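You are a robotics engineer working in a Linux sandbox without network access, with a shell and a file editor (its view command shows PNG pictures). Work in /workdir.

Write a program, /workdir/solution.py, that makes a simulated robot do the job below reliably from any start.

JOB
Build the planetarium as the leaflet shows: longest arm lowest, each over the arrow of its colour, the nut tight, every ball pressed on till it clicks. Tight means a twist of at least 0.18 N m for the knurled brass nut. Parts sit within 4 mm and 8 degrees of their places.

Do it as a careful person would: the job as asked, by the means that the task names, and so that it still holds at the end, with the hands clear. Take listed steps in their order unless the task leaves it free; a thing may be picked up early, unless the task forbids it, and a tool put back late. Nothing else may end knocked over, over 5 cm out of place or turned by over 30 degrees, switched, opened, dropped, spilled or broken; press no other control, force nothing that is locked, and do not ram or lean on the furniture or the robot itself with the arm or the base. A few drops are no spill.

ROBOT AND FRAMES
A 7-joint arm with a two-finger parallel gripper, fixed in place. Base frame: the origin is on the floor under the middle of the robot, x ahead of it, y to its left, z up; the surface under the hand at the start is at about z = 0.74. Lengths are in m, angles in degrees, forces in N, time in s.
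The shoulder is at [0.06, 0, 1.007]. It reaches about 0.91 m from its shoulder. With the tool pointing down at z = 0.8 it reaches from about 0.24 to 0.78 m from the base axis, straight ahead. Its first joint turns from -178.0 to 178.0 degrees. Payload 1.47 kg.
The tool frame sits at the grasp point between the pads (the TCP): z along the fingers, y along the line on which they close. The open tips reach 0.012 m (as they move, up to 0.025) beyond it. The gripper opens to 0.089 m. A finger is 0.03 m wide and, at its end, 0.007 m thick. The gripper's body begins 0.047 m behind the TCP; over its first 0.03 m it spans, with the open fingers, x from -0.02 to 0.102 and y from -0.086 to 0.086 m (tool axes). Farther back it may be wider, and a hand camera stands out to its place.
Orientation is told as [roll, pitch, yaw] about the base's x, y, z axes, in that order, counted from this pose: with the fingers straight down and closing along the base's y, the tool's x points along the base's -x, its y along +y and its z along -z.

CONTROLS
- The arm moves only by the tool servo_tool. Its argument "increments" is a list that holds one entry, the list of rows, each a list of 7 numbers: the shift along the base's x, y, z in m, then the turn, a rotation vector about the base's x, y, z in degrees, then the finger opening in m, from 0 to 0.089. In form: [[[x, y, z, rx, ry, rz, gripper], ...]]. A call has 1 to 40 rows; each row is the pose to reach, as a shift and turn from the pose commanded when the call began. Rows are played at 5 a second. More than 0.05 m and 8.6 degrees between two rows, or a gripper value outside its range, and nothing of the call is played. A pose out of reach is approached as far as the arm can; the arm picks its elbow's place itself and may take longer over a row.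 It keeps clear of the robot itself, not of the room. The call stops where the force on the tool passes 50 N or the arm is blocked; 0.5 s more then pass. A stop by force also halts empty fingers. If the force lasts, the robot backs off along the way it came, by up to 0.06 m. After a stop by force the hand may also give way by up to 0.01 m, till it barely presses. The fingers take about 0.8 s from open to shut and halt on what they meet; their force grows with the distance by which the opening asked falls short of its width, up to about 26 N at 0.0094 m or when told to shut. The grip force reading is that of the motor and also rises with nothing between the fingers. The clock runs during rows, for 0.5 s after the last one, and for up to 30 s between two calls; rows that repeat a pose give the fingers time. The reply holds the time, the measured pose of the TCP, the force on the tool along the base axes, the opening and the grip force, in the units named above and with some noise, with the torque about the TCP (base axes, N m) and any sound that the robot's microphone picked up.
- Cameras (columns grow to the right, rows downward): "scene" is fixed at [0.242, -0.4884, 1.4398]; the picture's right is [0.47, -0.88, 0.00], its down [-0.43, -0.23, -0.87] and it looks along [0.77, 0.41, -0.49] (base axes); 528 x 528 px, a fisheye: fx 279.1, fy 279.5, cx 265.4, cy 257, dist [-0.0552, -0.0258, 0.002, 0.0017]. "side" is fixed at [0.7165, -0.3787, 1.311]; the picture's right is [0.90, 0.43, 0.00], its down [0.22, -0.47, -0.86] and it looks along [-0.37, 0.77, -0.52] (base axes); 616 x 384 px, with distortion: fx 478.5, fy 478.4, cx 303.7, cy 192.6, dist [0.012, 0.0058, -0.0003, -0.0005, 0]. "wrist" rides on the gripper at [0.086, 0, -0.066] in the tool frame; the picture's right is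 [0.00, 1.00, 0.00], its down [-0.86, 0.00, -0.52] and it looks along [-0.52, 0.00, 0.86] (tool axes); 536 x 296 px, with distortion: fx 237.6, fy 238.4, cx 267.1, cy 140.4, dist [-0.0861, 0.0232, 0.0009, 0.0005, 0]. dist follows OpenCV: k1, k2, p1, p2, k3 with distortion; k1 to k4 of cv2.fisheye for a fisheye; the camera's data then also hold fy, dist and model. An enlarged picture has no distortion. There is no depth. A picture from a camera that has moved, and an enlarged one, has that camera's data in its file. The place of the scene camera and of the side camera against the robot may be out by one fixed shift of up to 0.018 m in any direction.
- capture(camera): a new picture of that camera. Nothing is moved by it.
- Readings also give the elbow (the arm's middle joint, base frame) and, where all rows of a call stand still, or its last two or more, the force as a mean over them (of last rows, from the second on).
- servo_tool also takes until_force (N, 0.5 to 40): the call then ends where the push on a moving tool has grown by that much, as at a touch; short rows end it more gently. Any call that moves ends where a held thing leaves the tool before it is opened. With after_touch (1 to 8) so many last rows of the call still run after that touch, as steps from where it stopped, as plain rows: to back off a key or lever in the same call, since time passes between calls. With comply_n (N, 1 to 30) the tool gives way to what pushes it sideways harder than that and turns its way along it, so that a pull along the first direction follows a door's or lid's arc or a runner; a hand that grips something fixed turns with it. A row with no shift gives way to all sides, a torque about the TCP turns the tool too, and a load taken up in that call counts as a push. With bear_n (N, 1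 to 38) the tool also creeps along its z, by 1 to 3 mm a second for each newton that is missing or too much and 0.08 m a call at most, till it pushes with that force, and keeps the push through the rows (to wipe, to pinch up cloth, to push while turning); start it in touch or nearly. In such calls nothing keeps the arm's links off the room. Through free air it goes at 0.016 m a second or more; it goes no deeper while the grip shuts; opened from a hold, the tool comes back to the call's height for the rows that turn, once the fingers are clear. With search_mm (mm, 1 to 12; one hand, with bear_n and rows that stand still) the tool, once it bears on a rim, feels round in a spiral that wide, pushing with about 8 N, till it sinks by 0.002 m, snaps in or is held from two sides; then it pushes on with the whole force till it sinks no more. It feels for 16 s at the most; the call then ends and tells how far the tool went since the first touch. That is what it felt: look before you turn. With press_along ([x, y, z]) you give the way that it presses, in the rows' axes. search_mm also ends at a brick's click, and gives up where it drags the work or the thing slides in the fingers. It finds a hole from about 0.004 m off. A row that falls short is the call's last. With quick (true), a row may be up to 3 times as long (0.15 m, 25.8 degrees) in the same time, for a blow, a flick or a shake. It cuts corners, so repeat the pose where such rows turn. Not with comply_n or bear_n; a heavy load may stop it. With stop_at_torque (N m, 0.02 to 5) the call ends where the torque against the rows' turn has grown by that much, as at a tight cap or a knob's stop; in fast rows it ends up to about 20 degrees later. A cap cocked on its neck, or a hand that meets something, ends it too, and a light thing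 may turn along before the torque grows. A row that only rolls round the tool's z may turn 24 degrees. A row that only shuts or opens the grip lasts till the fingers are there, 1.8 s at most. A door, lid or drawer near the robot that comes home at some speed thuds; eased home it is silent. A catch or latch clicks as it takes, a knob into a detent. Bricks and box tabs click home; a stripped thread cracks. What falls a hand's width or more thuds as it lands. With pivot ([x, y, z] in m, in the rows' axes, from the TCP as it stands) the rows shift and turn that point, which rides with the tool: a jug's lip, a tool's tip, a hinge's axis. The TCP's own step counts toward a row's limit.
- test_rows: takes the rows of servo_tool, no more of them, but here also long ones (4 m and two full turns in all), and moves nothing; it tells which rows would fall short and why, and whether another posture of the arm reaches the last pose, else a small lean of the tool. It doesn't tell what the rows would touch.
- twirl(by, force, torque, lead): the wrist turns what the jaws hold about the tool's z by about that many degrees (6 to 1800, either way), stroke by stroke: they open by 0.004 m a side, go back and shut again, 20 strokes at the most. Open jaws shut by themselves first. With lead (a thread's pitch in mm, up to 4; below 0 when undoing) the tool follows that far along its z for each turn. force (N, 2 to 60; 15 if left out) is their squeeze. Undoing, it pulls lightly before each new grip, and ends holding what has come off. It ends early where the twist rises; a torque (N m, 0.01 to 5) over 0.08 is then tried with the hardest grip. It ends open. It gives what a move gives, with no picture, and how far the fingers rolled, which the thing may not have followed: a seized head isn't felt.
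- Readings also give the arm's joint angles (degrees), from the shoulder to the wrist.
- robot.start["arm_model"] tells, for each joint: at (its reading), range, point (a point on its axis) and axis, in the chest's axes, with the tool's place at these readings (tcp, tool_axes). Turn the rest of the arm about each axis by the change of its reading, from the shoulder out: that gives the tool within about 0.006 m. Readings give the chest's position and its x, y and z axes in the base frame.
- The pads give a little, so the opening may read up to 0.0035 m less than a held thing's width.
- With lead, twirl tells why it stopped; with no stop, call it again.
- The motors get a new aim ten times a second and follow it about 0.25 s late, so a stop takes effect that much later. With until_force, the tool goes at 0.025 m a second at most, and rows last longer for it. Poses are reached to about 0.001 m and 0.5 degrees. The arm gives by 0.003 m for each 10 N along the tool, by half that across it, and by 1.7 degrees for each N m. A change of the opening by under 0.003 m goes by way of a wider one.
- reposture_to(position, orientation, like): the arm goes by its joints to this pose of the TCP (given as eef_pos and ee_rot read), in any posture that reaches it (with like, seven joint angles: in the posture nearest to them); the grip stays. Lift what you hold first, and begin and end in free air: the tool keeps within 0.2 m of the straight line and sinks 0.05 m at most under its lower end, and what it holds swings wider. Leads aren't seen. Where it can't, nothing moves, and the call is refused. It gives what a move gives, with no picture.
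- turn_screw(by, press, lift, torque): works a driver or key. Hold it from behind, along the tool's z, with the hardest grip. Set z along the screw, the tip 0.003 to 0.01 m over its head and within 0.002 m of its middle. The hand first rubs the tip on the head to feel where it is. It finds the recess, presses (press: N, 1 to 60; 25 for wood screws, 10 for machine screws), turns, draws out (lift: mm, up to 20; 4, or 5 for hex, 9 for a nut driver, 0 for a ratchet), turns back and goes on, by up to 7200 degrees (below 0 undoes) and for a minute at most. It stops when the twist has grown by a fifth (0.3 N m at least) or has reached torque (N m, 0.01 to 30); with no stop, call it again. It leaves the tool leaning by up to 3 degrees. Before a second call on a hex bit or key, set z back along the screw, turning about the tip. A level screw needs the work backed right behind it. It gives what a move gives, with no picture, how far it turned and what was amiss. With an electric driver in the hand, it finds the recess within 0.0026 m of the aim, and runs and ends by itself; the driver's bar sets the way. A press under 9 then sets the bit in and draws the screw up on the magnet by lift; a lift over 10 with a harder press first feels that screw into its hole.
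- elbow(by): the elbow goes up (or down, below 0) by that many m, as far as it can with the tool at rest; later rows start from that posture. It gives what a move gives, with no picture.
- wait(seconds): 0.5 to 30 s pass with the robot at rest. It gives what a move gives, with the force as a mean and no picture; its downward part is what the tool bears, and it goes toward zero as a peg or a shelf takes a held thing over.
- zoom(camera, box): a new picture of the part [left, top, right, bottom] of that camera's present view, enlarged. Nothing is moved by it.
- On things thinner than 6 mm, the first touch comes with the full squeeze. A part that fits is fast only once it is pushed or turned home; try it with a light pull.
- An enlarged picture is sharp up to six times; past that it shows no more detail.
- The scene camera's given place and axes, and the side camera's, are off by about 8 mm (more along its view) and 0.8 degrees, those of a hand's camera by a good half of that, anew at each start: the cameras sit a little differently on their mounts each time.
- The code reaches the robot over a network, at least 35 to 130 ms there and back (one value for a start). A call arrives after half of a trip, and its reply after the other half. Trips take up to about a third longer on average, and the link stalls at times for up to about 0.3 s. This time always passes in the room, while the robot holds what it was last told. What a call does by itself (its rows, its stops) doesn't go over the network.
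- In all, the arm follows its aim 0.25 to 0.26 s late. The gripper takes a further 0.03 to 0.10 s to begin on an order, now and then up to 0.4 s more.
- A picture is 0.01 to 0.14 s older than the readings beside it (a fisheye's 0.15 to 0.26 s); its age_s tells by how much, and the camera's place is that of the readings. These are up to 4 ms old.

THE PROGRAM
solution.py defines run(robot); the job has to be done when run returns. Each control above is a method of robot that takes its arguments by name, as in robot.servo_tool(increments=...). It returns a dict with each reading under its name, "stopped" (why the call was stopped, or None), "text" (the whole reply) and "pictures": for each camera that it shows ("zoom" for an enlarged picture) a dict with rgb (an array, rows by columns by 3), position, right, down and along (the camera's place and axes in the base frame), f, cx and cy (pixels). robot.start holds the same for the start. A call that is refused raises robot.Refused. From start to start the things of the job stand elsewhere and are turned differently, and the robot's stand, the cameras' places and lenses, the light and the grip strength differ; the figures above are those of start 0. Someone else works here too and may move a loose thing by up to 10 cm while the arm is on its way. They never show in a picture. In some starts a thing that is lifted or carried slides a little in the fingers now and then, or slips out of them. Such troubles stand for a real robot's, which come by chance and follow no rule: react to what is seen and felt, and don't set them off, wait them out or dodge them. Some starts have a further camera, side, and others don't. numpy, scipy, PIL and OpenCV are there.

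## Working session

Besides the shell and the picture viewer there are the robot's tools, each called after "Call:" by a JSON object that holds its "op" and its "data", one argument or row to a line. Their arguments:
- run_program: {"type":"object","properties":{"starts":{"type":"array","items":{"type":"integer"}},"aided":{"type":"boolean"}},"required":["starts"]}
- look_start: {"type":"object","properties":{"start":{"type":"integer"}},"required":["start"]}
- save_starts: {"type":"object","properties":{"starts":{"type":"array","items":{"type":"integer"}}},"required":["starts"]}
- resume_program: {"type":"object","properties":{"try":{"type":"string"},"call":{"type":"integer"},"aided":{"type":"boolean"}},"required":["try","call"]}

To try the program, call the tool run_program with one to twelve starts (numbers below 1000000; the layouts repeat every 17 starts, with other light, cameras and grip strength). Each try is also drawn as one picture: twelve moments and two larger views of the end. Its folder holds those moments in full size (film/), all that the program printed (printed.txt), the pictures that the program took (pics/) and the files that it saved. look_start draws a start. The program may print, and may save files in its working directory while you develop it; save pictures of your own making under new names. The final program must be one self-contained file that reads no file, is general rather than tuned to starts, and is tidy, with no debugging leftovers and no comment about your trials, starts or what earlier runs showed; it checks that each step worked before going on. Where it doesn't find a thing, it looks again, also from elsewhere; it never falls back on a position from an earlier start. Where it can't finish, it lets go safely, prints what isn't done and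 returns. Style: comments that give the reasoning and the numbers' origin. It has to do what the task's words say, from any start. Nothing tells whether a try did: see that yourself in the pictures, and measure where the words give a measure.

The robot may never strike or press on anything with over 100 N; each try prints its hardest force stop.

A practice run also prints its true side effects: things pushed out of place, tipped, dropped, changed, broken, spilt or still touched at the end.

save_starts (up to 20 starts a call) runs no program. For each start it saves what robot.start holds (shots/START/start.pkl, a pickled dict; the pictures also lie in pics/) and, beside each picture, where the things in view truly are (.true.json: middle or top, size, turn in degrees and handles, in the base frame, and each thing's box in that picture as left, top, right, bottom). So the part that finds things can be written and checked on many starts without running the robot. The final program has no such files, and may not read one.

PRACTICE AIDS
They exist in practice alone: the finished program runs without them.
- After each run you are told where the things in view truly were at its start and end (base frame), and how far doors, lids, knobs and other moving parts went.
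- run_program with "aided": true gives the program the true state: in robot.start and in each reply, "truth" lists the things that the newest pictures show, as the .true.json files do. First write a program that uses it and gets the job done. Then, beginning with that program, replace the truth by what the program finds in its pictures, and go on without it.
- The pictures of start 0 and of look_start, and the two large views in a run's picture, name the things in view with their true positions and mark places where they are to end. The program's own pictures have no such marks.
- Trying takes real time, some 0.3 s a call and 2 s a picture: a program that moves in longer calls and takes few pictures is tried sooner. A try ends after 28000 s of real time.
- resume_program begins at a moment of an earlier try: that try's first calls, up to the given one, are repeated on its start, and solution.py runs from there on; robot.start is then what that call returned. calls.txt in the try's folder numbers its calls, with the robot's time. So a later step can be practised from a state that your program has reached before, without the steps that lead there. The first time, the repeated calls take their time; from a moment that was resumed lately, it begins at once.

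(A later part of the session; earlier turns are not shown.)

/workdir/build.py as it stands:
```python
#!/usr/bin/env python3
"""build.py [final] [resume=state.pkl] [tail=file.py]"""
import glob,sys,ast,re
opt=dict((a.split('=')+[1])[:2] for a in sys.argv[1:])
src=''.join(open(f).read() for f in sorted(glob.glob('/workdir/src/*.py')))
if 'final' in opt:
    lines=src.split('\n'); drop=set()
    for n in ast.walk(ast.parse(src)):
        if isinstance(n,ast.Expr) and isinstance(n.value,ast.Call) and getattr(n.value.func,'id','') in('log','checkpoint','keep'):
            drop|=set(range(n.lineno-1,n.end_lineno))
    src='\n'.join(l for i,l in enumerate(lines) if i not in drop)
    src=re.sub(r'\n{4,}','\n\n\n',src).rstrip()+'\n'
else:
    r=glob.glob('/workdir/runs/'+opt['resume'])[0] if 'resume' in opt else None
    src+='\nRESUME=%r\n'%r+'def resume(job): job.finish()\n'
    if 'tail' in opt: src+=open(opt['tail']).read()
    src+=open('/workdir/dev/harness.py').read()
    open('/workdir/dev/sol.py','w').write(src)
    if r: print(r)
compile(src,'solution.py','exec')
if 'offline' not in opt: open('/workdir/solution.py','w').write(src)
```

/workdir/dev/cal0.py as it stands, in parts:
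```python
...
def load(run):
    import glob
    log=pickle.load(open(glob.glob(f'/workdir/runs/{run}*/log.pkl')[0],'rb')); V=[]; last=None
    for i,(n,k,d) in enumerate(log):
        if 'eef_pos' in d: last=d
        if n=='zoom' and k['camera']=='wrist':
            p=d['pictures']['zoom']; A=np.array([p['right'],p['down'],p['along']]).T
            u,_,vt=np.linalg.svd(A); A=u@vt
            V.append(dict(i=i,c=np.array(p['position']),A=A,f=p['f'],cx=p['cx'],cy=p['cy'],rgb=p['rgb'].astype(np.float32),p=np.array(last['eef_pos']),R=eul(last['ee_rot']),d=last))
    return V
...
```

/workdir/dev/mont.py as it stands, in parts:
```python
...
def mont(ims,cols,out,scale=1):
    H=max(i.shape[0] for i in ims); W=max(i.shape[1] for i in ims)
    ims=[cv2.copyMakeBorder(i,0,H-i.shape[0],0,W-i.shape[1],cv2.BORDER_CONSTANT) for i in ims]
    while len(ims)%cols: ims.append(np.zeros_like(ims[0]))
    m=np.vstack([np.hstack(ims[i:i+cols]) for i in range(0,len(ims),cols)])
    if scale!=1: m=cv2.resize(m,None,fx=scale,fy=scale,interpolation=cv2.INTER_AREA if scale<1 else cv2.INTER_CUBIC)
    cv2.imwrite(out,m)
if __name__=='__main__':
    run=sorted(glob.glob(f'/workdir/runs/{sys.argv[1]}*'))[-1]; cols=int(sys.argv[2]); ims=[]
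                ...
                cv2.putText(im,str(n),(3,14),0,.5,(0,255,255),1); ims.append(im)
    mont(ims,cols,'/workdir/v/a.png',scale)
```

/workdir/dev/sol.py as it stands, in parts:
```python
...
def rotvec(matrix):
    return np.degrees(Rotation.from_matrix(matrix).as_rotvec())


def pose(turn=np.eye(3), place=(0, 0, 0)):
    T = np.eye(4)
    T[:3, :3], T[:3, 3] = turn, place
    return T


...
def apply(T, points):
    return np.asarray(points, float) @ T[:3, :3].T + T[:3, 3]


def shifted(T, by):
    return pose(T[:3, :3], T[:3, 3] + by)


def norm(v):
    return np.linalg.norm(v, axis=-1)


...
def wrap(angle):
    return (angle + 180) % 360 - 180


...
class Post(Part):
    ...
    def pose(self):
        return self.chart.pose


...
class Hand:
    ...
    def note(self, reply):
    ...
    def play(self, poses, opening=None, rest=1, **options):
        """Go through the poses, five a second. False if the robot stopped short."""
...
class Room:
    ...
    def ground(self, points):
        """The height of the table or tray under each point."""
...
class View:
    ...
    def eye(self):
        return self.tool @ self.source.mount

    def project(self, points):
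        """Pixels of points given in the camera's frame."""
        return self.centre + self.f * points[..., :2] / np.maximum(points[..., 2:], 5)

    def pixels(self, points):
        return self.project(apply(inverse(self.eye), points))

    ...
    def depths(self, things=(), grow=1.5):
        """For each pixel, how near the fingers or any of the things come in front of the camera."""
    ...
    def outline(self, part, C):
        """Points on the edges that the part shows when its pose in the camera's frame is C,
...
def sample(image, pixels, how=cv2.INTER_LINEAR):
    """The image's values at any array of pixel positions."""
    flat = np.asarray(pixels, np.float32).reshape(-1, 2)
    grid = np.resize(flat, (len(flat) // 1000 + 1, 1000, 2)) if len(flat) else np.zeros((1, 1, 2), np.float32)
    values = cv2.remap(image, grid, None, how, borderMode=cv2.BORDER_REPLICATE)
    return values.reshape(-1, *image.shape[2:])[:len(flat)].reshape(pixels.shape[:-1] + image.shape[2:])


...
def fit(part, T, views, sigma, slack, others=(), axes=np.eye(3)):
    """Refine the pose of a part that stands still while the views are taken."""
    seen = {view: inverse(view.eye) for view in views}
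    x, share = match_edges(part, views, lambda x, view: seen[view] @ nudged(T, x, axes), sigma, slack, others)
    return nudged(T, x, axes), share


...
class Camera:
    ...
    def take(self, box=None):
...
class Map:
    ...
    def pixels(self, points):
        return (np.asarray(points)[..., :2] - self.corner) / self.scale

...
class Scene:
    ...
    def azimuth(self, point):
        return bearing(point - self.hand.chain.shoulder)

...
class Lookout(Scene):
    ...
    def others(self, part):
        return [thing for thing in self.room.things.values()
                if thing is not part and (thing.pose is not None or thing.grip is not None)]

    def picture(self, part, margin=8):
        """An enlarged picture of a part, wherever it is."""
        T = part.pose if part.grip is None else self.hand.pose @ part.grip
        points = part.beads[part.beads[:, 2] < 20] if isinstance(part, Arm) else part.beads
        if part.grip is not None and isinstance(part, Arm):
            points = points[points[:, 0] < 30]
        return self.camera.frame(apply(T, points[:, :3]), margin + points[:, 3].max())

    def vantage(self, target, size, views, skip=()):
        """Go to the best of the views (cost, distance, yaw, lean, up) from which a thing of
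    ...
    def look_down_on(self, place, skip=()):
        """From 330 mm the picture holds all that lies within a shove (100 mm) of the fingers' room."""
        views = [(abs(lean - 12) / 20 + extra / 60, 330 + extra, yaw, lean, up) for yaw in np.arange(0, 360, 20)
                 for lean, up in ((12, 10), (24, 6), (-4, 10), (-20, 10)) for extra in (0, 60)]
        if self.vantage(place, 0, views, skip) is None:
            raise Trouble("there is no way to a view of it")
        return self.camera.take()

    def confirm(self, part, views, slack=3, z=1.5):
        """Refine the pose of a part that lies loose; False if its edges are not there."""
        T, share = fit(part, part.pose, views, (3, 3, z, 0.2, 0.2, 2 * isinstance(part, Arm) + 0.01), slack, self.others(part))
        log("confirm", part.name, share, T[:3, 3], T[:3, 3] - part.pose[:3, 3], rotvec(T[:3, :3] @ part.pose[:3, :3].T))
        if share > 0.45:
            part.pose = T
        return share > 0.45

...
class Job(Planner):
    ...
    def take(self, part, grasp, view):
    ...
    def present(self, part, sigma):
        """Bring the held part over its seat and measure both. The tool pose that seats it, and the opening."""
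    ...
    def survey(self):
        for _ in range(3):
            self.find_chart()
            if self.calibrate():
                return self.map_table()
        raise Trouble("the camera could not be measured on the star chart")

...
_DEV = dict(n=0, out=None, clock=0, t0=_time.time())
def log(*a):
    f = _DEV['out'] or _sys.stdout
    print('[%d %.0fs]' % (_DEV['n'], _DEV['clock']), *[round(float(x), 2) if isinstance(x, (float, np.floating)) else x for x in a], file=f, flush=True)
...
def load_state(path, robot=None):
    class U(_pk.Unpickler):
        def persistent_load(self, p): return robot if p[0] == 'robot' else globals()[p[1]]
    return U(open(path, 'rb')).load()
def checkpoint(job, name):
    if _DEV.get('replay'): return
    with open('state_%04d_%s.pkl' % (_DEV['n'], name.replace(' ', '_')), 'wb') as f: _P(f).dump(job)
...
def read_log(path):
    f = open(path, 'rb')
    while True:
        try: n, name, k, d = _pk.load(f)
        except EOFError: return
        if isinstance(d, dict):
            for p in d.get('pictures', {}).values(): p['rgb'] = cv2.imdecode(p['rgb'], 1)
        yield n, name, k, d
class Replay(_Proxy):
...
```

```bash
cd /workdir/dev && cat > show.py <<'E'
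"""show.py RUN STATEGLOB method [args] : replay from a state and draw every edge fit"""
from sol import *
import sol,sys,glob
from mont import mont
ims=[]
_me=sol.match_edges
def draw(part,view,C,others=(),lab=''):
    im=view.rgb[...,::-1].copy(); im=(255*(im/255.)**.8).astype(np.uint8)
    pts,n=view.outline(part,C); seen=apply(C,pts); uv=view.project(seen)
    clear=sample(view.depths(others),uv,cv2.INTER_NEAREST)>seen[:,2]+3
    for (u,v),c in list(zip(uv,clear))[::2]: im[int(round(v)),int(round(u))]=(255,0,255) if c else (255,255,0)
    cv2.putText(im,lab,(3,14),0,.5,(0,255,255),1); return im
def me(part,views,placed,sigma,slack,others=()):
    x,sh=_me(part,views,placed,sigma,slack,others)
    if FILT(part): ims.append(draw(part,views[-1],placed(x,views[-1]),others,'%d %s %.2f'%(sol._DEV['n'],part.name,sh)))
    return x,sh
FILT=lambda part:True
sol.match_edges=me
def replay(run,state):
    folder=glob.glob(f'/workdir/runs/{run}')[0]; f=sorted(glob.glob(f'{folder}/state_*{state}*'))[0]
    return load_state(f,Replay(folder,int(f.split('state_')[1][:4])))
def save(cols=3,scale=1): mont(ims,cols,'/workdir/v/a.png',scale)
E
cat > t.py <<'E'
from show import *
for name in ('teal','orange','brown'):
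    j=replay('013_start18','held_'+name)
    try: j.present(j.arms[name],(2, 0.5, 2, 1, 3, 1.5))
    except Replay.End: pass
save(2)
E
python3 t.py | grep "grip\|chart"; tail -12 ../runs/013_start18/out.txt | head -3 | cut -c1-200;  grep "nut" ../runs/013_start18/out.txt | cut -c1-200
```

```text
[132 181s] grip teal arm 0.93 [46.99  0.45 26.16] [ 0.68  0.35 -0.19] [0.61 2.53 0.06] 10.1
[133 181s] chart 1.0 [407.46 288.83 740.19] [-0.25  0.06  0.  ] [-0.   -0.   -0.01]
[184 262s] grip orange arm 0.95 [47.18  0.3  27.81] [-0.02  0.35  0.89] [0.4  2.5  0.03] 9.8
[185 262s] chart 0.99 [407.93 289.04 740.18] [ 0.16  0.38 -0.  ] [-0.    0.   -0.01]
[291 423s] grip brown arm 0.97 [-41.54   0.06  21.34] [-0.16  0.05  1.01] [ 0.07  4.57 -0.  ] 9.8
[292 423s] chart 1.0 [407.6  289.   740.17] [ 0.04 -0.    0.  ] [-0.    0.    0.02]
          ~~~~~~~~~~^^^
  File "solution.py", line 1572, in run
    job.finish()
[85 83s]    cand nut [577.17 -63.74 740.45] 0.52 0.8 1 [50.21 11.18 46.35] 0.84
[85 83s]    cand nut [250.71 548.4  746.16] 0.74 0.77 1 [48.82 12.89 44.54] 0.76
[85 83s]    cand nut [751.69 291.97 740.29] 1.0 0.75 1 [51.45 11.99 44.13] 0.96
[85 83s]    cand nut [482.46 530.05 740.23] 0.62 0.66 1 [56.12 12.77 45.51] 0.63
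[85 83s]    cand nut [450.21 113.96 739.87] 0.34 0.59 1 [56.46  7.04 47.5 ] 0.79
[85 83s] found nut [751.69 291.97 740.29] -0.1 0.99
[307 442s] confirm nut 0.47 [750.88 291.68 740.3 ] [-0.81 -0.28  0.01] [-0.    0.01 -0.  ]
    self.fetch(self.nut)
```

View /workdir/v/a.png

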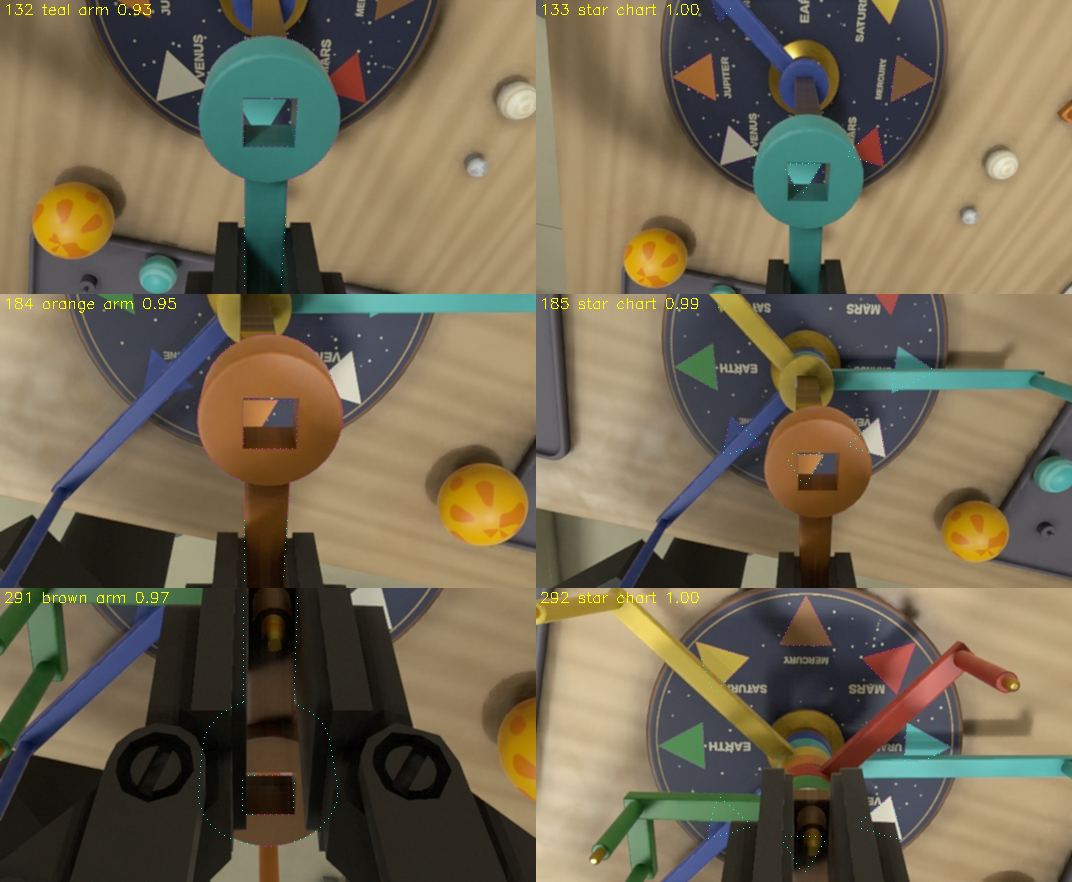

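```bash
cd /workdir && ls runs/013_start23 runs/013_start17 | grep state; cat > dev/tail.py <<'E'
def resume(job):
    h=job.hand; h.note(h.robot.start); h.aim=h.pose.copy(); T0=h.pose.copy()
    def rep(l): log(l,h.pose[:3,3]-T0[:3,3],rotvec(h.pose[:3,:3]@T0[:3,:3].T),h.force)
    for k in range(1,7):
        h.play([shifted(T0,-k*1.0*Z)],rest=3); rep('step %d'%k)
    h.play([shifted(T0,-(6+4*k)*Z) for k in range(1,21)],rest=2,comply_n=1.5,until_force=12); rep('comply')
    job.camera.take()
E
python3 build.py resume=013_start23/state*held_teal* tail=dev/tail.py
```

```text
state_0072_survey.pkl
state_0072_views.pkl
state_0086_held_blue_arm.pkl
state_0100_blue_arm.pkl
state_0112_held_teal_arm.pkl
state_0127_teal_arm.pkl
state_0143_held_yellow_arm.pkl
state_0152_yellow_arm.pkl
state_0167_held_orange_arm.pkl
state_0076_survey.pkl
state_0076_views.pkl
state_0090_held_blue_arm.pkl
state_0104_blue_arm.pkl
state_0118_held_teal_arm.pkl
/workdir/runs/013_start23/state_0118_held_teal_arm.pkl
```

Call:
{"op": "resume_program", "data": {
  "try": "013_start23",
  "call": 130
}}

```text
start 23: the program ran to its end; ended at 179 s after 8 calls; force stops 0; side effects: pl uranus arm is still touched; picture: runs/014_start23/film.png
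truly, at the start (base frame, m): star chart base middle [0.421, 0.302, 0.809], turned 46.0 degrees; blue planet arm middle [0.277, 0.527, 0.799], turned 153.0 degrees; teal planet arm middle [0.234, 0.452, 0.793], turned 135.0 degrees; yellow planet arm middle [0.531, 0.534, 0.781], turned -73.0 degrees; flat planet ring middle [0.752, 0.109, 0.758], turned -45.0 degrees; orange planet arm middle [0.273, 0.663, 0.781], turned 113.0 degrees; red planet arm middle [0.415, 0.689, 0.769], turned -50.0 degrees; green planet arm middle [0.071, 0.647, 0.765], turned 57.0 degrees; white planet arm middle [0.119, 0.533, 0.763], turned -45.0 degrees; brown planet arm middle [0.181, 0.752, 0.751], turned 111.0 degrees; blue planet middle [0.663, 0.073, 0.76], turned -16.0 degrees; teal planet middle [0.593, 0.07, 0.76], turned -12.0 degrees; yellow planet middle [0.569, -0.007, 0.757], turned 64.0 degrees; orange planet middle [0.81, 0.25, 0.76], turned 113.0 degrees; red planet middle [0.651, 0.293, 0.75], turned 29.0 degrees; green planet middle [0.471, 0.075, 0.752], turned -94.0 degrees
truly, at the end (base frame, m): star chart base middle [0.421, 0.302, 0.809], turned 46.0 degrees; blue planet arm middle [0.42, 0.37, 0.827], turned 91.0 degrees; teal planet arm middle [0.379, 0.258, 0.833], turned -134.0 degrees; yellow planet arm middle [0.531, 0.534, 0.781], turned -73.0 degrees; flat planet ring middle [0.752, 0.109, 0.758], turned -45.0 degrees; orange planet arm middle [0.273, 0.663, 0.781], turned 113.0 degrees; red planet arm middle [0.415, 0.689, 0.769], turned -50.0 degrees; green planet arm middle [0.071, 0.647, 0.765], turned 57.0 degrees; white planet arm middle [0.119, 0.533, 0.763], turned -45.0 degrees; brown planet arm middle [0.181, 0.752, 0.751], turned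 111.0 degrees; blue planet middle [0.663, 0.073, 0.76], turned -16.0 degrees; teal planet middle [0.593, 0.07, 0.76], turned -12.0 degrees; yellow planet middle [0.569, -0.007, 0.757], turned 64.0 degrees; orange planet middle [0.81, 0.25, 0.76], turned 113.0 degrees; red planet middle [0.651, 0.293, 0.75], turned 29.0 degrees; green planet middle [0.471, 0.075, 0.752], turned -94.0 degrees
```

```bash
cd /workdir; cat runs/014*/out.txt | cut -c1-250
```

```text
[119 168s] step 1 [ 0.3  0.  -1. ] [-0.07  0.07  0.1 ] [-2.99 -1.27  0.7 ]
[120 169s] step 2 [ 0.3  0.  -1.7] [-0.07  0.07  0.1 ] [-3.07 -1.55  1.02]
[121 170s] step 3 [ 0.2  0.2 -2.4] [-0.07  0.07  0.1 ] [-2.84 -1.41  1.22]
[122 172s] step 4 [ 0.2  0.  -3.5] [-0.07  0.07  0.1 ] [-2.64 -1.25  0.53]
[123 173s] step 5 [ 0.3  0.1 -4.7] [0. 0. 0.] [-0.6  -0.28 -0.02]
[124 175s] step 6 [ 0.4  0.3 -6. ] [-0.07 -0.07  0.  ] [-0.03 -0.18 -0.2 ]
[125 179s]   <servo_tool> stopped in row 20: the force on the tool changed by as much as was asked; the commanded pose now lies on the row's line, as far along as the tool got
[125 179s] comply [  0.2   0.1 -78.8] [ 0.07 -0.07 -0.  ] [ 0.  -0.5  2.3]
[126 179s] end; real 208.33
```

```bash
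cd /workdir && cat > dev/tail.py <<'E'
def run(robot):
    job=Job(robot); job.survey(); checkpoint(job,'survey')
    data={}
    for ball in sorted([b for b in list(job.balls.values())+[job.nut] if b.pose is not None],key=lambda b:job.azimuth(b.pose[:3,3])):
        try: job.look_down_on(ball.pose[:3,3],[ball.name])
        except Trouble as e: log(ball.name,e); continue
        views=[job.picture(ball)]; job.confirm(ball,views,4); done=[]
        for k in range(3 if isinstance(ball,Ball) else 1):
            opts=[(extra/80+abs(lean+14)/40+sum(max(0,110-abs(wrap(yaw-d)))/15 for d in done),190+extra,yaw,lean,up) for yaw in np.arange(0,360,15) for lean,up in ((-14,-10),(-30,6),(-4,-10)) for extra in (0,70,150)]
            yaw=job.vantage(ball.pose[:3,3],ball.top[0]+5,opts,[ball.name])
            if yaw is None: break
            done.append(yaw); views.append(job.picture(ball,6))
        log(ball.name,done,job.confirm(ball,views,3,3))
        data[ball.name]=views
    job.data=data; checkpoint(job,'balls')
E
python3 build.py tail=dev/tail.py
```

```text
(no output)
```

Call:
{"op": "run_program", "data": {
  "starts": [19,20,21,22,24,25,27],
  "aided": true
}}

```text
start 19: the program ran to its end; ended at 255 s after 207 calls; force stops 0; side effects: none; picture: runs/015_start19/film.png
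truly, at the start (base frame, m): star chart base middle [0.632, -0.011, 0.809], turned -90.0 degrees; blue planet arm middle [0.649, 0.113, 0.793], turned -1.0 degrees; teal planet arm middle [0.471, 0.129, 0.787], turned -170.0 degrees; yellow planet arm middle [0.745, 0.286, 0.781], turned 101.0 degrees; flat planet ring middle [0.609, -0.355, 0.758], turned -90.0 degrees; orange planet arm middle [0.464, 0.03, 0.775], turned 156.0 degrees; red planet arm middle [0.649, 0.523, 0.769], turned 12.0 degrees; green planet arm middle [0.66, 0.387, 0.771], turned -91.0 degrees; white planet arm middle [0.454, 0.536, 0.757], turned -77.0 degrees; brown planet arm middle [0.609, 0.234, 0.757], turned -65.0 degrees; blue planet middle [0.45, -0.263, 0.76], turned 158.0 degrees; teal planet middle [0.404, -0.114, 0.754], turned -125.0 degrees; yellow planet middle [0.514, -0.198, 0.763], turned 149.0 degrees; orange planet middle [0.459, -0.435, 0.759], turned -26.0 degrees; red planet middle [0.587, -0.264, 0.756], turned 152.0 degrees; green planet middle [0.562, -0.133, 0.752], turned 178.0 degrees
truly, at the end (base frame, m): star chart base middle [0.632, -0.011, 0.809], turned -90.0 degrees; blue planet arm middle [0.649, 0.113, 0.793], turned -1.0 degrees; teal planet arm middle [0.471, 0.129, 0.787], turned -170.0 degrees; yellow planet arm middle [0.745, 0.286, 0.781], turned 101.0 degrees; flat planet ring middle [0.609, -0.355, 0.758], turned -90.0 degrees; orange planet arm middle [0.464, 0.03, 0.775], turned 156.0 degrees; red planet arm middle [0.649, 0.523, 0.769], turned 12.0 degrees; green planet arm middle [0.66, 0.387, 0.771], turned -91.0 degrees; white planet arm middle [0.454, 0.536, 0.757], turned -77.0 degrees; brown planet arm middle [0.609, 0.234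, 0.757], turned -65.0 degrees; blue planet middle [0.45, -0.263, 0.76], turned 158.0 degrees; teal planet middle [0.404, -0.114, 0.754], turned -125.0 degrees; yellow planet middle [0.514, -0.198, 0.763], turned 149.0 degrees; orange planet middle [0.459, -0.435, 0.759], turned -26.0 degrees; red planet middle [0.587, -0.264, 0.756], turned 152.0 degrees; green planet middle [0.562, -0.133, 0.752], turned 178.0 degrees

start 20: the program ran to its end; ended at 253 s after 200 calls; force stops 0; side effects: none; picture: runs/015_start20/film.png
truly, at the start (base frame, m): star chart base middle [0.511, -0.019, 0.809], turned 149.0 degrees; blue planet arm middle [0.403, 0.212, 0.799], turned 90.0 degrees; teal planet arm middle [0.306, 0.021, 0.787], turned 125.0 degrees; yellow planet arm middle [0.539, 0.197, 0.787], turned 90.0 degrees; flat planet ring middle [0.459, -0.405, 0.758], turned -90.0 degrees; orange planet arm middle [0.471, 0.189, 0.781], turned 90.0 degrees; red planet arm middle [0.407, 0.339, 0.775], turned -22.0 degrees; green planet arm middle [0.484, 0.474, 0.765], turned 76.0 degrees; white planet arm middle [0.339, 0.503, 0.757], turned 155.0 degrees; brown planet arm middle [0.322, 0.196, 0.757], turned 167.0 degrees; blue planet middle [0.351, -0.335, 0.76], turned 140.0 degrees; teal planet middle [0.263, -0.187, 0.754], turned 82.0 degrees; yellow planet middle [0.513, -0.489, 0.757], turned -8.0 degrees; orange planet middle [0.609, -0.292, 0.76], turned 40.0 degrees; red planet middle [0.238, -0.4, 0.75], turned 42.0 degrees; green planet middle [0.412, -0.478, 0.752], turned 71.0 degrees
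truly, at the end (base frame, m): star chart base middle [0.511, -0.019, 0.809], turned 149.0 degrees; blue planet arm middle [0.403, 0.212, 0.799], turned 90.0 degrees; teal planet arm middle [0.306, 0.021, 0.787], turned 125.0 degrees; yellow planet arm middle [0.539, 0.197, 0.787], turned 90.0 degrees; flat planet ring middle [0.459, -0.405, 0.758], turned -90.0 degrees; orange planet arm middle [0.471, 0.189, 0.781], turned 90.0 degrees; red planet arm middle [0.407, 0.339, 0.775], turned -22.0 degrees; green planet arm middle [0.484, 0.474, 0.765], turned 76.0 degrees; white planet arm middle [0.339, 0.503, 0.757], turned 155.0 degrees; brown planet arm middle [0.322, 0.196, 0.757], turned 167.0 degrees; blue planet middle [0.351, -0.335, 0.76], turned 140.0 degrees; teal planet middle [0.263, -0.187, 0.754], turned 82.0 degrees; yellow planet middle [0.513, -0.489, 0.757], turned -8.0 degrees; orange planet middle [0.609, -0.292, 0.76], turned 40.0 degrees; red planet middle [0.238, -0.4, 0.75], turned 42.0 degrees; green planet middle [0.412, -0.478, 0.752], turned 71.0 degrees

start 21: the program ran to its end; ended at 249 s after 201 calls; force stops 0; side effects: none; picture: runs/015_start21/film.png
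truly, at the start (base frame, m): star chart base middle [0.352, 0.454, 0.809], turned -158.0 degrees; blue planet arm middle [0.1, 0.541, 0.799], turned 135.0 degrees; teal planet arm middle [0.057, 0.487, 0.793], turned 135.0 degrees; yellow planet arm middle [0.207, 0.626, 0.787], turned 135.0 degrees; flat planet ring middle [0.576, 0.144, 0.758], turned -45.0 degrees; orange planet arm middle [0.244, 0.73, 0.775], turned -53.0 degrees; red planet arm middle [-0.055, 0.765, 0.769], turned 168.0 degrees; green planet arm middle [0.099, 0.715, 0.771], turned -45.0 degrees; white planet arm middle [0.159, 0.309, 0.757], turned -44.0 degrees; brown planet arm middle [-0.015, 0.622, 0.757], turned -45.0 degrees; blue planet middle [0.621, 0.368, 0.751], turned 125.0 degrees; teal planet middle [0.568, 0.054, 0.754], turned -25.0 degrees; yellow planet middle [0.196, 0.364, 0.757], turned 137.0 degrees; orange planet middle [0.214, 0.225, 0.76], turned 83.0 degrees; red planet middle [0.621, 0.271, 0.75], turned 175.0 degrees; green planet middle [0.418, 0.214, 0.758], turned 125.0 degrees
truly, at the end (base frame, m): star chart base middle [0.352, 0.454, 0.809], turned -158.0 degrees; blue planet arm middle [0.1, 0.541, 0.799], turned 135.0 degrees; teal planet arm middle [0.057, 0.487, 0.793], turned 135.0 degrees; yellow planet arm middle [0.207, 0.626, 0.787], turned 135.0 degrees; flat planet ring middle [0.576, 0.144, 0.758], turned -45.0 degrees; orange planet arm middle [0.244, 0.73, 0.775], turned -53.0 degrees; red planet arm middle [-0.055, 0.765, 0.769], turned 168.0 degrees; green planet arm middle [0.099, 0.715, 0.771], turned -45.0 degrees; white planet arm middle [0.159, 0.309, 0.757], turned -44.0 degrees; brown planet arm middle [-0.015, 0.622, 0.757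], turned -45.0 degrees; blue planet middle [0.621, 0.368, 0.751], turned 125.0 degrees; teal planet middle [0.568, 0.054, 0.754], turned -25.0 degrees; yellow planet middle [0.196, 0.364, 0.757], turned 137.0 degrees; orange planet middle [0.214, 0.225, 0.76], turned 83.0 degrees; red planet middle [0.621, 0.271, 0.75], turned 175.0 degrees; green planet middle [0.418, 0.214, 0.758], turned 125.0 degrees

start 22: the program ran to its end; ended at 249 s after 190 calls; force stops 0; side effects: none; picture: runs/015_start22/film.png
truly, at the start (base frame, m): star chart base middle [0.438, 0.305, 0.809], turned -47.0 degrees; blue planet arm middle [0.206, 0.435, 0.799], turned 135.0 degrees; teal planet arm middle [0.238, 0.295, 0.787], turned -138.0 degrees; yellow planet arm middle [0.313, 0.52, 0.787], turned 135.0 degrees; flat planet ring middle [0.682, 0.038, 0.758], turned -45.0 degrees; orange planet arm middle [0.303, 0.203, 0.775], turned -78.0 degrees; red planet arm middle [0.229, 0.524, 0.775], turned -49.0 degrees; green planet arm middle [0.429, 0.531, 0.765], turned 149.0 degrees; white planet arm middle [0.258, 0.659, 0.757], turned 134.0 degrees; brown planet arm middle [-0.047, 0.528, 0.751], turned 157.0 degrees; blue planet middle [0.676, -0.075, 0.754], turned -117.0 degrees; teal planet middle [0.566, 0.213, 0.754], turned 9.0 degrees; yellow planet middle [0.668, -0.103, 0.757], turned -162.0 degrees; orange planet middle [0.469, 0.132, 0.76], turned 139.0 degrees; red planet middle [0.77, 0.194, 0.75], turned -113.0 degrees; green planet middle [0.613, 0.274, 0.752], turned 93.0 degrees
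truly, at the end (base frame, m): star chart base middle [0.438, 0.305, 0.809], turned -47.0 degrees; blue planet arm middle [0.206, 0.435, 0.799], turned 135.0 degrees; teal planet arm middle [0.238, 0.295, 0.787], turned -138.0 degrees; yellow planet arm middle [0.313, 0.52, 0.787], turned 135.0 degrees; flat planet ring middle [0.682, 0.038, 0.758], turned -45.0 degrees; orange planet arm middle [0.303, 0.203, 0.775], turned -78.0 degrees; red planet arm middle [0.229, 0.524, 0.775], turned -49.0 degrees; green planet arm middle [0.429, 0.531, 0.765], turned 149.0 degrees; white planet arm middle [0.258, 0.659, 0.757], turned 134.0 degrees; brown planet arm middle [-0.047, 0.528, 0.751], turned 157.0 degrees; blue planet middle [0.676, -0.075, 0.754], turned -117.0 degrees; teal planet middle [0.566, 0.213, 0.754], turned 9.0 degrees; yellow planet middle [0.668, -0.103, 0.757], turned -162.0 degrees; orange planet middle [0.469, 0.132, 0.76], turned 139.0 degrees; red planet middle [0.77, 0.194, 0.75], turned -113.0 degrees; green planet middle [0.613, 0.274, 0.752], turned 93.0 degrees

start 24: the program ran to its end; ended at 264 s after 210 calls; force stops 0; side effects: none; picture: runs/015_start24/film.png
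truly, at the start (base frame, m): star chart base middle [0.481, 0.334, 0.809], turned -44.0 degrees; blue planet arm middle [0.297, 0.26, 0.793], turned -48.0 degrees; teal planet arm middle [0.348, 0.387, 0.787], turned 41.0 degrees; yellow planet arm middle [0.229, 0.426, 0.787], turned 153.0 degrees; flat planet ring middle [0.717, 0.073, 0.758], turned -45.0 degrees; orange planet arm middle [0.354, 0.129, 0.775], turned -48.0 degrees; red planet arm middle [0.073, 0.654, 0.769], turned 66.0 degrees; green planet arm middle [0.331, 0.703, 0.765], turned 102.0 degrees; white planet arm middle [0.242, 0.629, 0.763], turned 101.0 degrees; brown planet arm middle [0.209, 0.787, 0.751], turned 58.0 degrees; blue planet middle [0.595, 0.249, 0.754], turned -4.0 degrees; teal planet middle [0.858, 0.133, 0.754], turned 4.0 degrees; yellow planet middle [0.53, 0.109, 0.763], turned -19.0 degrees; orange planet middle [0.675, 0.334, 0.76], turned -111.0 degrees; red planet middle [0.814, 0.066, 0.75], turned 137.0 degrees; green planet middle [0.706, 0.293, 0.752], turned 35.0 degrees
truly, at the end (base frame, m): star chart base middle [0.481, 0.334, 0.809], turned -44.0 degrees; blue planet arm middle [0.297, 0.26, 0.793], turned -48.0 degrees; teal planet arm middle [0.348, 0.387, 0.787], turned 41.0 degrees; yellow planet arm middle [0.229, 0.426, 0.787], turned 153.0 degrees; flat planet ring middle [0.717, 0.073, 0.758], turned -45.0 degrees; orange planet arm middle [0.354, 0.129, 0.775], turned -48.0 degrees; red planet arm middle [0.073, 0.654, 0.769], turned 66.0 degrees; green planet arm middle [0.331, 0.703, 0.765], turned 102.0 degrees; white planet arm middle [0.242, 0.629, 0.763], turned 101.0 degrees; brown planet arm middle [0.209, 0.787, 0.751], turned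 58.0 degrees; blue planet middle [0.595, 0.249, 0.754], turned -4.0 degrees; teal planet middle [0.858, 0.133, 0.754], turned 4.0 degrees; yellow planet middle [0.53, 0.109, 0.763], turned -19.0 degrees; orange planet middle [0.675, 0.334, 0.76], turned -111.0 degrees; red planet middle [0.814, 0.066, 0.75], turned 137.0 degrees; green planet middle [0.706, 0.293, 0.752], turned 35.0 degrees

start 25: the program ran to its end; ended at 277 s after 227 calls; force stops 0; side effects: none; picture: runs/015_start25/film.png
truly, at the start (base frame, m): star chart base middle [0.364, 0.475, 0.809], turned -48.0 degrees; blue planet arm middle [0.155, 0.563, 0.799], turned 136.0 degrees; teal planet arm middle [0.23, 0.352, 0.787], turned 167.0 degrees; yellow planet arm middle [0.362, 0.653, 0.781], turned -44.0 degrees; flat planet ring middle [0.611, 0.179, 0.758], turned -45.0 degrees; orange planet arm middle [0.218, 0.597, 0.781], turned 136.0 degrees; red planet arm middle [0.231, 0.757, 0.769], turned -45.0 degrees; green planet arm middle [0.149, 0.737, 0.771], turned -44.0 degrees; white planet arm middle [0.029, 0.588, 0.763], turned 142.0 degrees; brown planet arm middle [0.032, 0.751, 0.751], turned 57.0 degrees; blue planet middle [0.513, 0.365, 0.754], turned -25.0 degrees; teal planet middle [0.527, 0.333, 0.759], turned 131.0 degrees; yellow planet middle [0.61, 0.416, 0.757], turned -6.0 degrees; orange planet middle [0.588, 0.03, 0.76], turned 63.0 degrees; red planet middle [0.548, 0.083, 0.755], turned 169.0 degrees; green planet middle [0.651, 0.281, 0.758], turned -62.0 degrees
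truly, at the end (base frame, m): star chart base middle [0.364, 0.475, 0.809], turned -48.0 degrees; blue planet arm middle [0.155, 0.563, 0.799], turned 136.0 degrees; teal planet arm middle [0.23, 0.352, 0.787], turned 167.0 degrees; yellow planet arm middle [0.362, 0.653, 0.781], turned -44.0 degrees; flat planet ring middle [0.611, 0.179, 0.758], turned -45.0 degrees; orange planet arm middle [0.218, 0.597, 0.781], turned 136.0 degrees; red planet arm middle [0.231, 0.757, 0.769], turned -45.0 degrees; green planet arm middle [0.149, 0.737, 0.771], turned -44.0 degrees; white planet arm middle [0.029, 0.588, 0.763], turned 142.0 degrees; brown planet arm middle [0.032, 0.751, 0.751], turned 57.0 degrees; blue planet middle [0.513, 0.365, 0.754], turned -25.0 degrees; teal planet middle [0.527, 0.333, 0.759], turned 131.0 degrees; yellow planet middle [0.61, 0.416, 0.757], turned -6.0 degrees; orange planet middle [0.588, 0.03, 0.76], turned 63.0 degrees; red planet middle [0.548, 0.083, 0.755], turned 169.0 degrees; green planet middle [0.651, 0.281, 0.758], turned -62.0 degrees

start 27: the program ran to its end; ended at 276 s after 218 calls; force stops 0; side effects: none; picture: runs/015_start27/film.png
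truly, at the start (base frame, m): star chart base middle [0.407, 0.406, 0.809], turned -45.0 degrees; blue planet arm middle [0.021, 0.478, 0.793], turned -53.0 degrees; teal planet arm middle [0.258, 0.33, 0.787], turned -42.0 degrees; yellow planet arm middle [0.406, 0.615, 0.781], turned -47.0 degrees; flat planet ring middle [0.646, 0.144, 0.758], turned -45.0 degrees; orange planet arm middle [0.289, 0.483, 0.775], turned 37.0 degrees; red planet arm middle [0.126, 0.682, 0.775], turned -93.0 degrees; green planet arm middle [0.314, 0.774, 0.765], turned -179.0 degrees; white planet arm middle [0.189, 0.527, 0.763], turned -77.0 degrees; brown planet arm middle [0.075, 0.532, 0.757], turned 180.0 degrees; blue planet middle [0.692, 0.079, 0.754], turned -8.0 degrees; teal planet middle [0.402, 0.216, 0.754], turned -100.0 degrees; yellow planet middle [0.599, 0.262, 0.761], turned 30.0 degrees; orange planet middle [0.501, 0.217, 0.766], turned 71.0 degrees; red planet middle [0.363, 0.283, 0.75], turned -125.0 degrees; green planet middle [0.755, 0.145, 0.752], turned -65.0 degrees
truly, at the end (base frame, m): star chart base middle [0.407, 0.406, 0.809], turned -45.0 degrees; blue planet arm middle [0.021, 0.478, 0.793], turned -53.0 degrees; teal planet arm middle [0.258, 0.33, 0.787], turned -42.0 degrees; yellow planet arm middle [0.406, 0.615, 0.781], turned -47.0 degrees; flat planet ring middle [0.646, 0.144, 0.758], turned -45.0 degrees; orange planet arm middle [0.289, 0.483, 0.775], turned 37.0 degrees; red planet arm middle [0.126, 0.682, 0.775], turned -93.0 degrees; green planet arm middle [0.314, 0.774, 0.765], turned -179.0 degrees; white planet arm middle [0.189, 0.527, 0.763], turned -77.0 degrees; brown planet arm middle [0.075, 0.532, 0.757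], turned 180.0 degrees; blue planet middle [0.692, 0.079, 0.754], turned -8.0 degrees; teal planet middle [0.402, 0.216, 0.754], turned -100.0 degrees; yellow planet middle [0.599, 0.262, 0.761], turned 30.0 degrees; orange planet middle [0.501, 0.217, 0.766], turned 71.0 degrees; red planet middle [0.363, 0.283, 0.75], turned -125.0 degrees; green planet middle [0.755, 0.145, 0.752], turned -65.0 degrees
```

```bash
cd /workdir/dev && cat > balls.py <<'E'
from sol import *
import sol,sys,glob,pickle,os
from mont import mont
def job_of(s):
    j=load_state(glob.glob(f'/workdir/runs/015_start{s}/state*balls*')[0]); return j
def truths(s):
    f=f'/tmp/tr{s}.pkl'
    if not os.path.exists(f):
        T={}
        for n,name,k,d in read_log(f'/workdir/runs/015_start{s}/log.pkl'):
            if isinstance(d,dict) and 'truth' in d:
                tr=d['truth']
                for t in (tr['things'] if isinstance(tr,dict) and 'things' in tr else tr): T[t['name']]=t
        pickle.dump(T,open(f,'wb'))
    return pickle.load(open(f,'rb'))
def crop(v,c,r,size=130):
    u=v.pixels(c); k=v.f/norm(c-v.eye[:3,3])*(r+7)*2/size
    M=np.array([[k,0,u[0]-k*size/2],[0,k,u[1]-k*size/2]])
    im=cv2.warpAffine(v.rgb,M,(size,size),flags=cv2.INTER_AREA|cv2.WARP_INVERSE_MAP)[...,::-1]
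    return np.ascontiguousarray((255*(im/255.)**.8).astype(np.uint8)),M
if __name__=='__main__':
    ims=[]
    for s in map(int,sys.argv[1:]):
        j=job_of(s); T=truths(s)
        for name,views in j.data.items():
            p=j.room.things[name]; t=T.get(name)
            for i in range(4):
                im=crop(views[i],apply(p.pose,p.top[1]/2*Z),p.top[0])[0] if i<len(views) else np.zeros((130,130,3),np.uint8)
                if i==0: cv2.putText(im,'%d %s %s'%(s,name[:6],t['tilt'] if t else '?'),(2,11),0,.4,(0,255,255),1)
                ims.append(im)
    mont(ims,12,'/workdir/v/a.png')
E
python3 balls.py 19 20 21; python3 -c "
from balls import *
print(list(truths(19)))
for s in (19,20,21,22,24,25,27): print(s,[(n[:6],t['tilt']) for n,t in truths(s).items() if t['tilt']>3])
"
```

```text
['star chart base', 'blue planet arm', 'teal planet arm', 'yellow planet arm', 'flat planet ring', 'orange planet arm', 'red planet arm', 'green planet arm', 'white planet arm', 'brown planet arm', 'blue planet', 'teal planet', 'yellow planet', 'orange planet', 'red planet', 'green planet']
19 [('orange', 118)]
20 []
21 [('blue p', 63)]
22 [('yellow', 151)]
24 []
25 [('teal p', 118), ('red pl', 118)]
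27 [('yellow', 49)]
```

View /workdir/v/a.png

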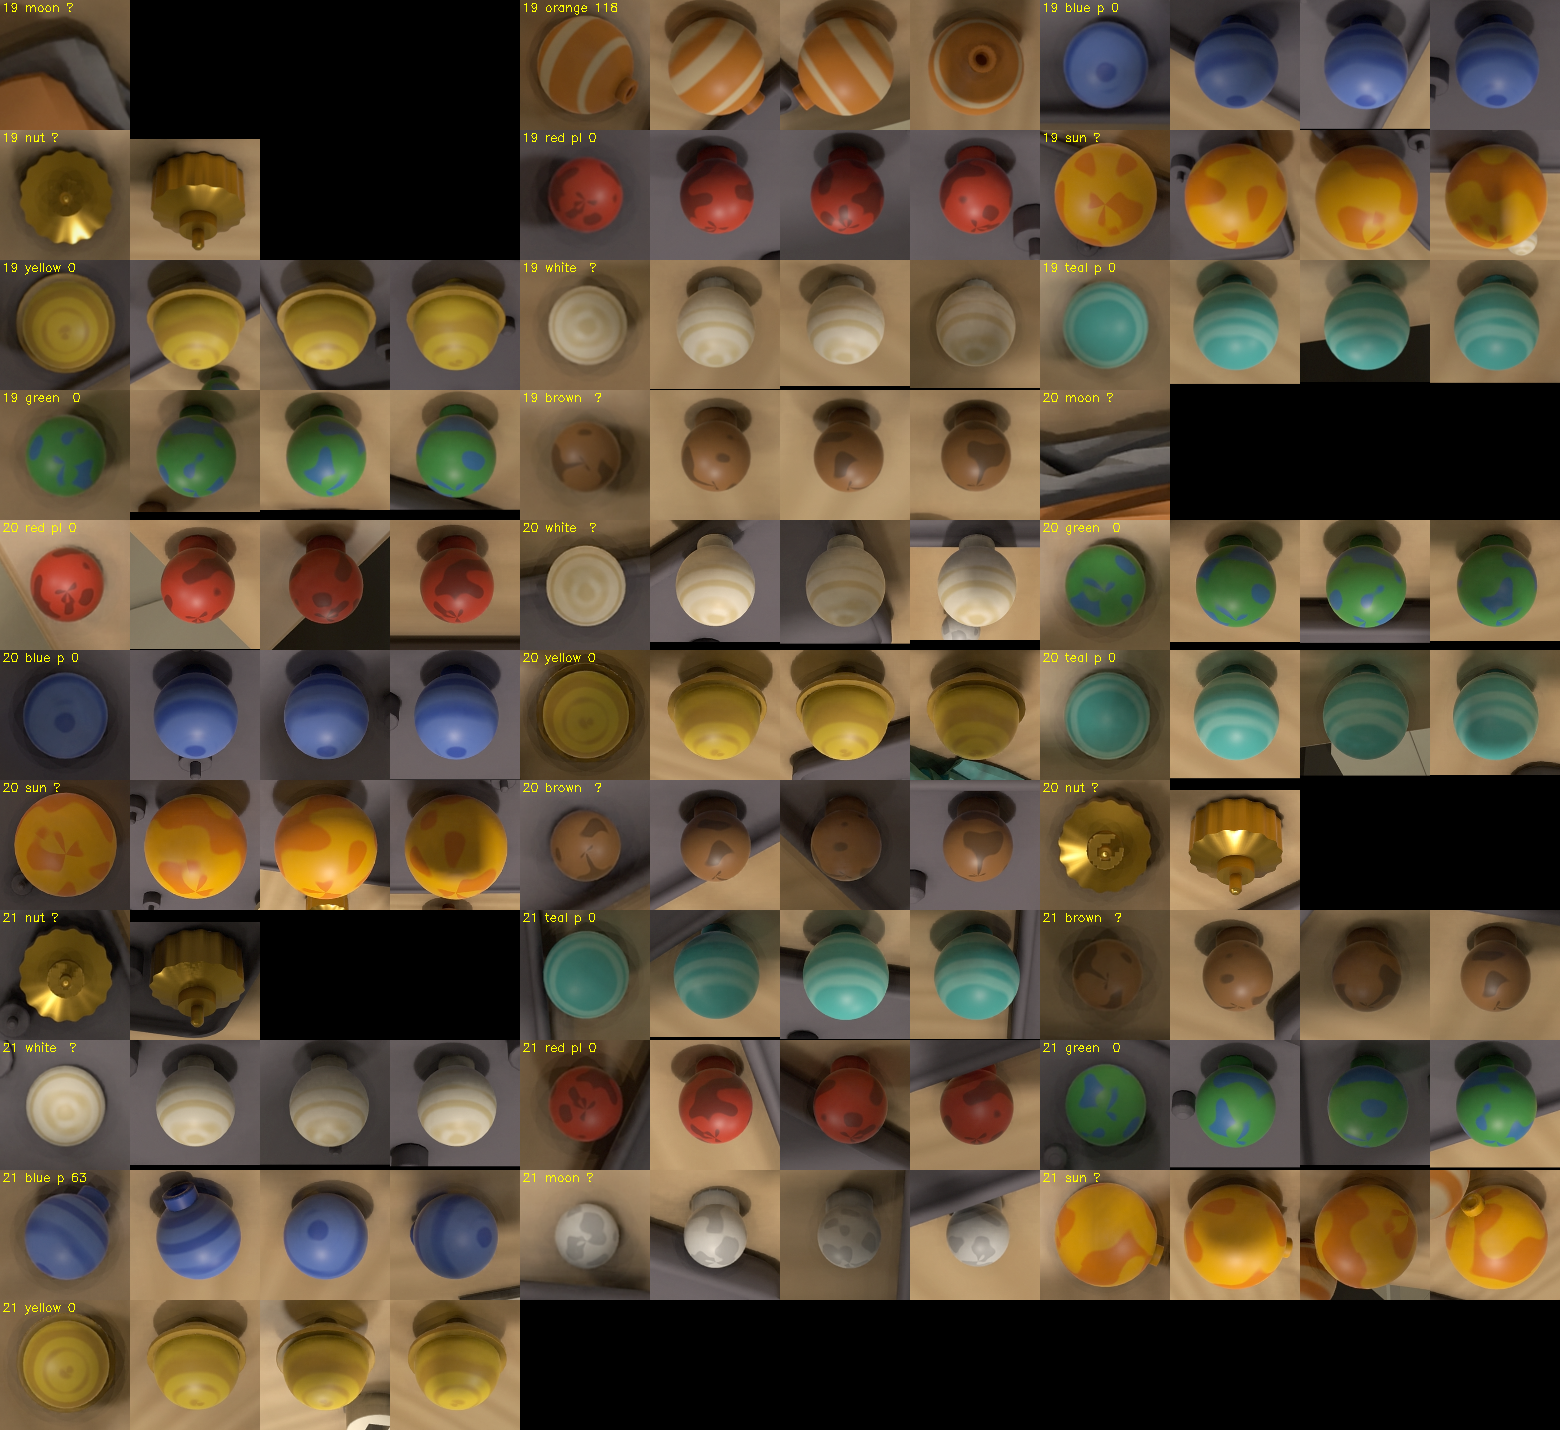

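```bash
cd /workdir/dev && cat > t.py <<'E'
from balls import *
sol.log=lambda *a:None
for s in (19,20,21,22,24,25,27):
    j=job_of(s); T=truths(s); out=[]
    for name,views in j.data.items():
        p=j.room.things[name]; t=T.get(name)
        P,sh=fit(p,p.pose,views,(3,3,3,.01,.01,.01),3,j.others(p))
        sh0=fit(p,P,views[:1],(3,3,1,.01,.01,.01),3,j.others(p))[1]
        h=P[2,3]-j.room.ground(P[:3,3])
        out.append('%s%s %.2f/%.2f h%+.1f'%(name[:3],'*' if t and t['tilt']>3 else '',sh0,sh,h-getattr(p,'depth',0)))
    print(s,' | '.join(out),[p.name for p in j.parts if p.pose is None])
E
python3 t.py; python3 balls.py 22 24 25 27
```

```text
19 moo 0.30/0.28 h+1.4 | ora* 0.92/0.75 h-4.9 | blu 0.96/0.58 h-0.1 | nut 0.43/0.39 h+0.3 | red 0.96/0.57 h-0.4 | sun 1.00/0.72 h-0.2 | yel 1.00/0.62 h-0.1 | whi 1.00/0.60 h-0.4 | tea 1.00/0.58 h-0.3 | gre 0.81/0.69 h-0.5 | bro 0.84/0.56 h-0.3 []
20 moo 0.24/0.24 h+0.6 | red 0.82/0.49 h-0.3 | whi 1.00/0.78 h+2.2 | gre 0.84/0.64 h-0.4 | blu 1.00/0.71 h-0.4 | yel 0.84/0.59 h-0.2 | tea 1.00/0.71 h-0.4 | sun 1.00/0.95 h-0.3 | bro 1.00/0.69 h-0.3 | nut 0.48/0.39 h-0.2 ['orange planet']
21 nut 0.48/0.37 h-0.0 | tea 1.00/0.59 h-0.2 | bro 0.70/0.60 h-0.3 | whi 1.00/0.56 h-0.3 | red 0.88/0.48 h-0.1 | gre 0.96/0.60 h-0.3 | blu* 0.97/0.63 h-4.2 | moo 0.98/0.54 h+0.0 | sun 1.00/0.81 h-5.6 | yel 0.98/0.57 h-0.1 ['orange planet']
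22 yel* 0.41/0.42 h-1.4 | blu 1.00/1.00 h+0.3 | whi 0.94/0.77 h-3.5 | bro 0.90/0.90 h-0.3 | nut 0.48/0.40 h-0.2 | red 0.88/0.81 h-0.4 | ora 0.71/0.82 h-0.0 | sun 0.97/0.88 h-0.1 | tea 1.00/0.68 h-0.4 | gre 0.85/0.73 h-0.2 ['brown arm']
24 moo 0.37/0.24 h+4.7 | bro 0.62/0.47 h-3.5 | sun 1.00/0.81 h-0.3 | red 0.84/0.67 h-0.5 | tea 1.00/0.78 h-0.6 | yel 1.00/0.57 h-0.3 | gre 0.76/0.59 h-0.3 | blu 1.00/0.67 h-0.1 | whi 0.86/0.66 h-0.2 | nut 0.47/0.42 h+0.1 ['brown arm', 'orange planet']
25 ora 0.95/0.67 h-0.4 | red* 0.80/0.50 h-3.3 | gre 0.86/0.51 h-0.3 | nut 0.46/0.36 h+0.4 | moo 0.95/0.43 h-0.2 | tea* 0.92/0.59 h-4.3 | yel 0.85/0.54 h-0.2 | sun 1.00/0.70 h-0.2 | blu 0.89/0.61 h-0.4 | bro 0.77/0.42 h-0.6 | whi 0.95/0.53 h-0.3 []
27 nut 0.44/0.46 h+0.2 | blu 0.99/0.63 h-0.2 | gre 0.76/0.75 h-0.4 | moo 0.98/0.69 h-0.1 | yel* 0.38/0.43 h-2.9 | ora 1.00/0.93 h-0.2 | sun 0.95/0.87 h-0.3 | tea 1.00/0.63 h-0.4 | bro 0.93/0.62 h-0.1 | red 0.85/0.73 h-0.2 | whi 0.28/0.13 h-3.6 []
```

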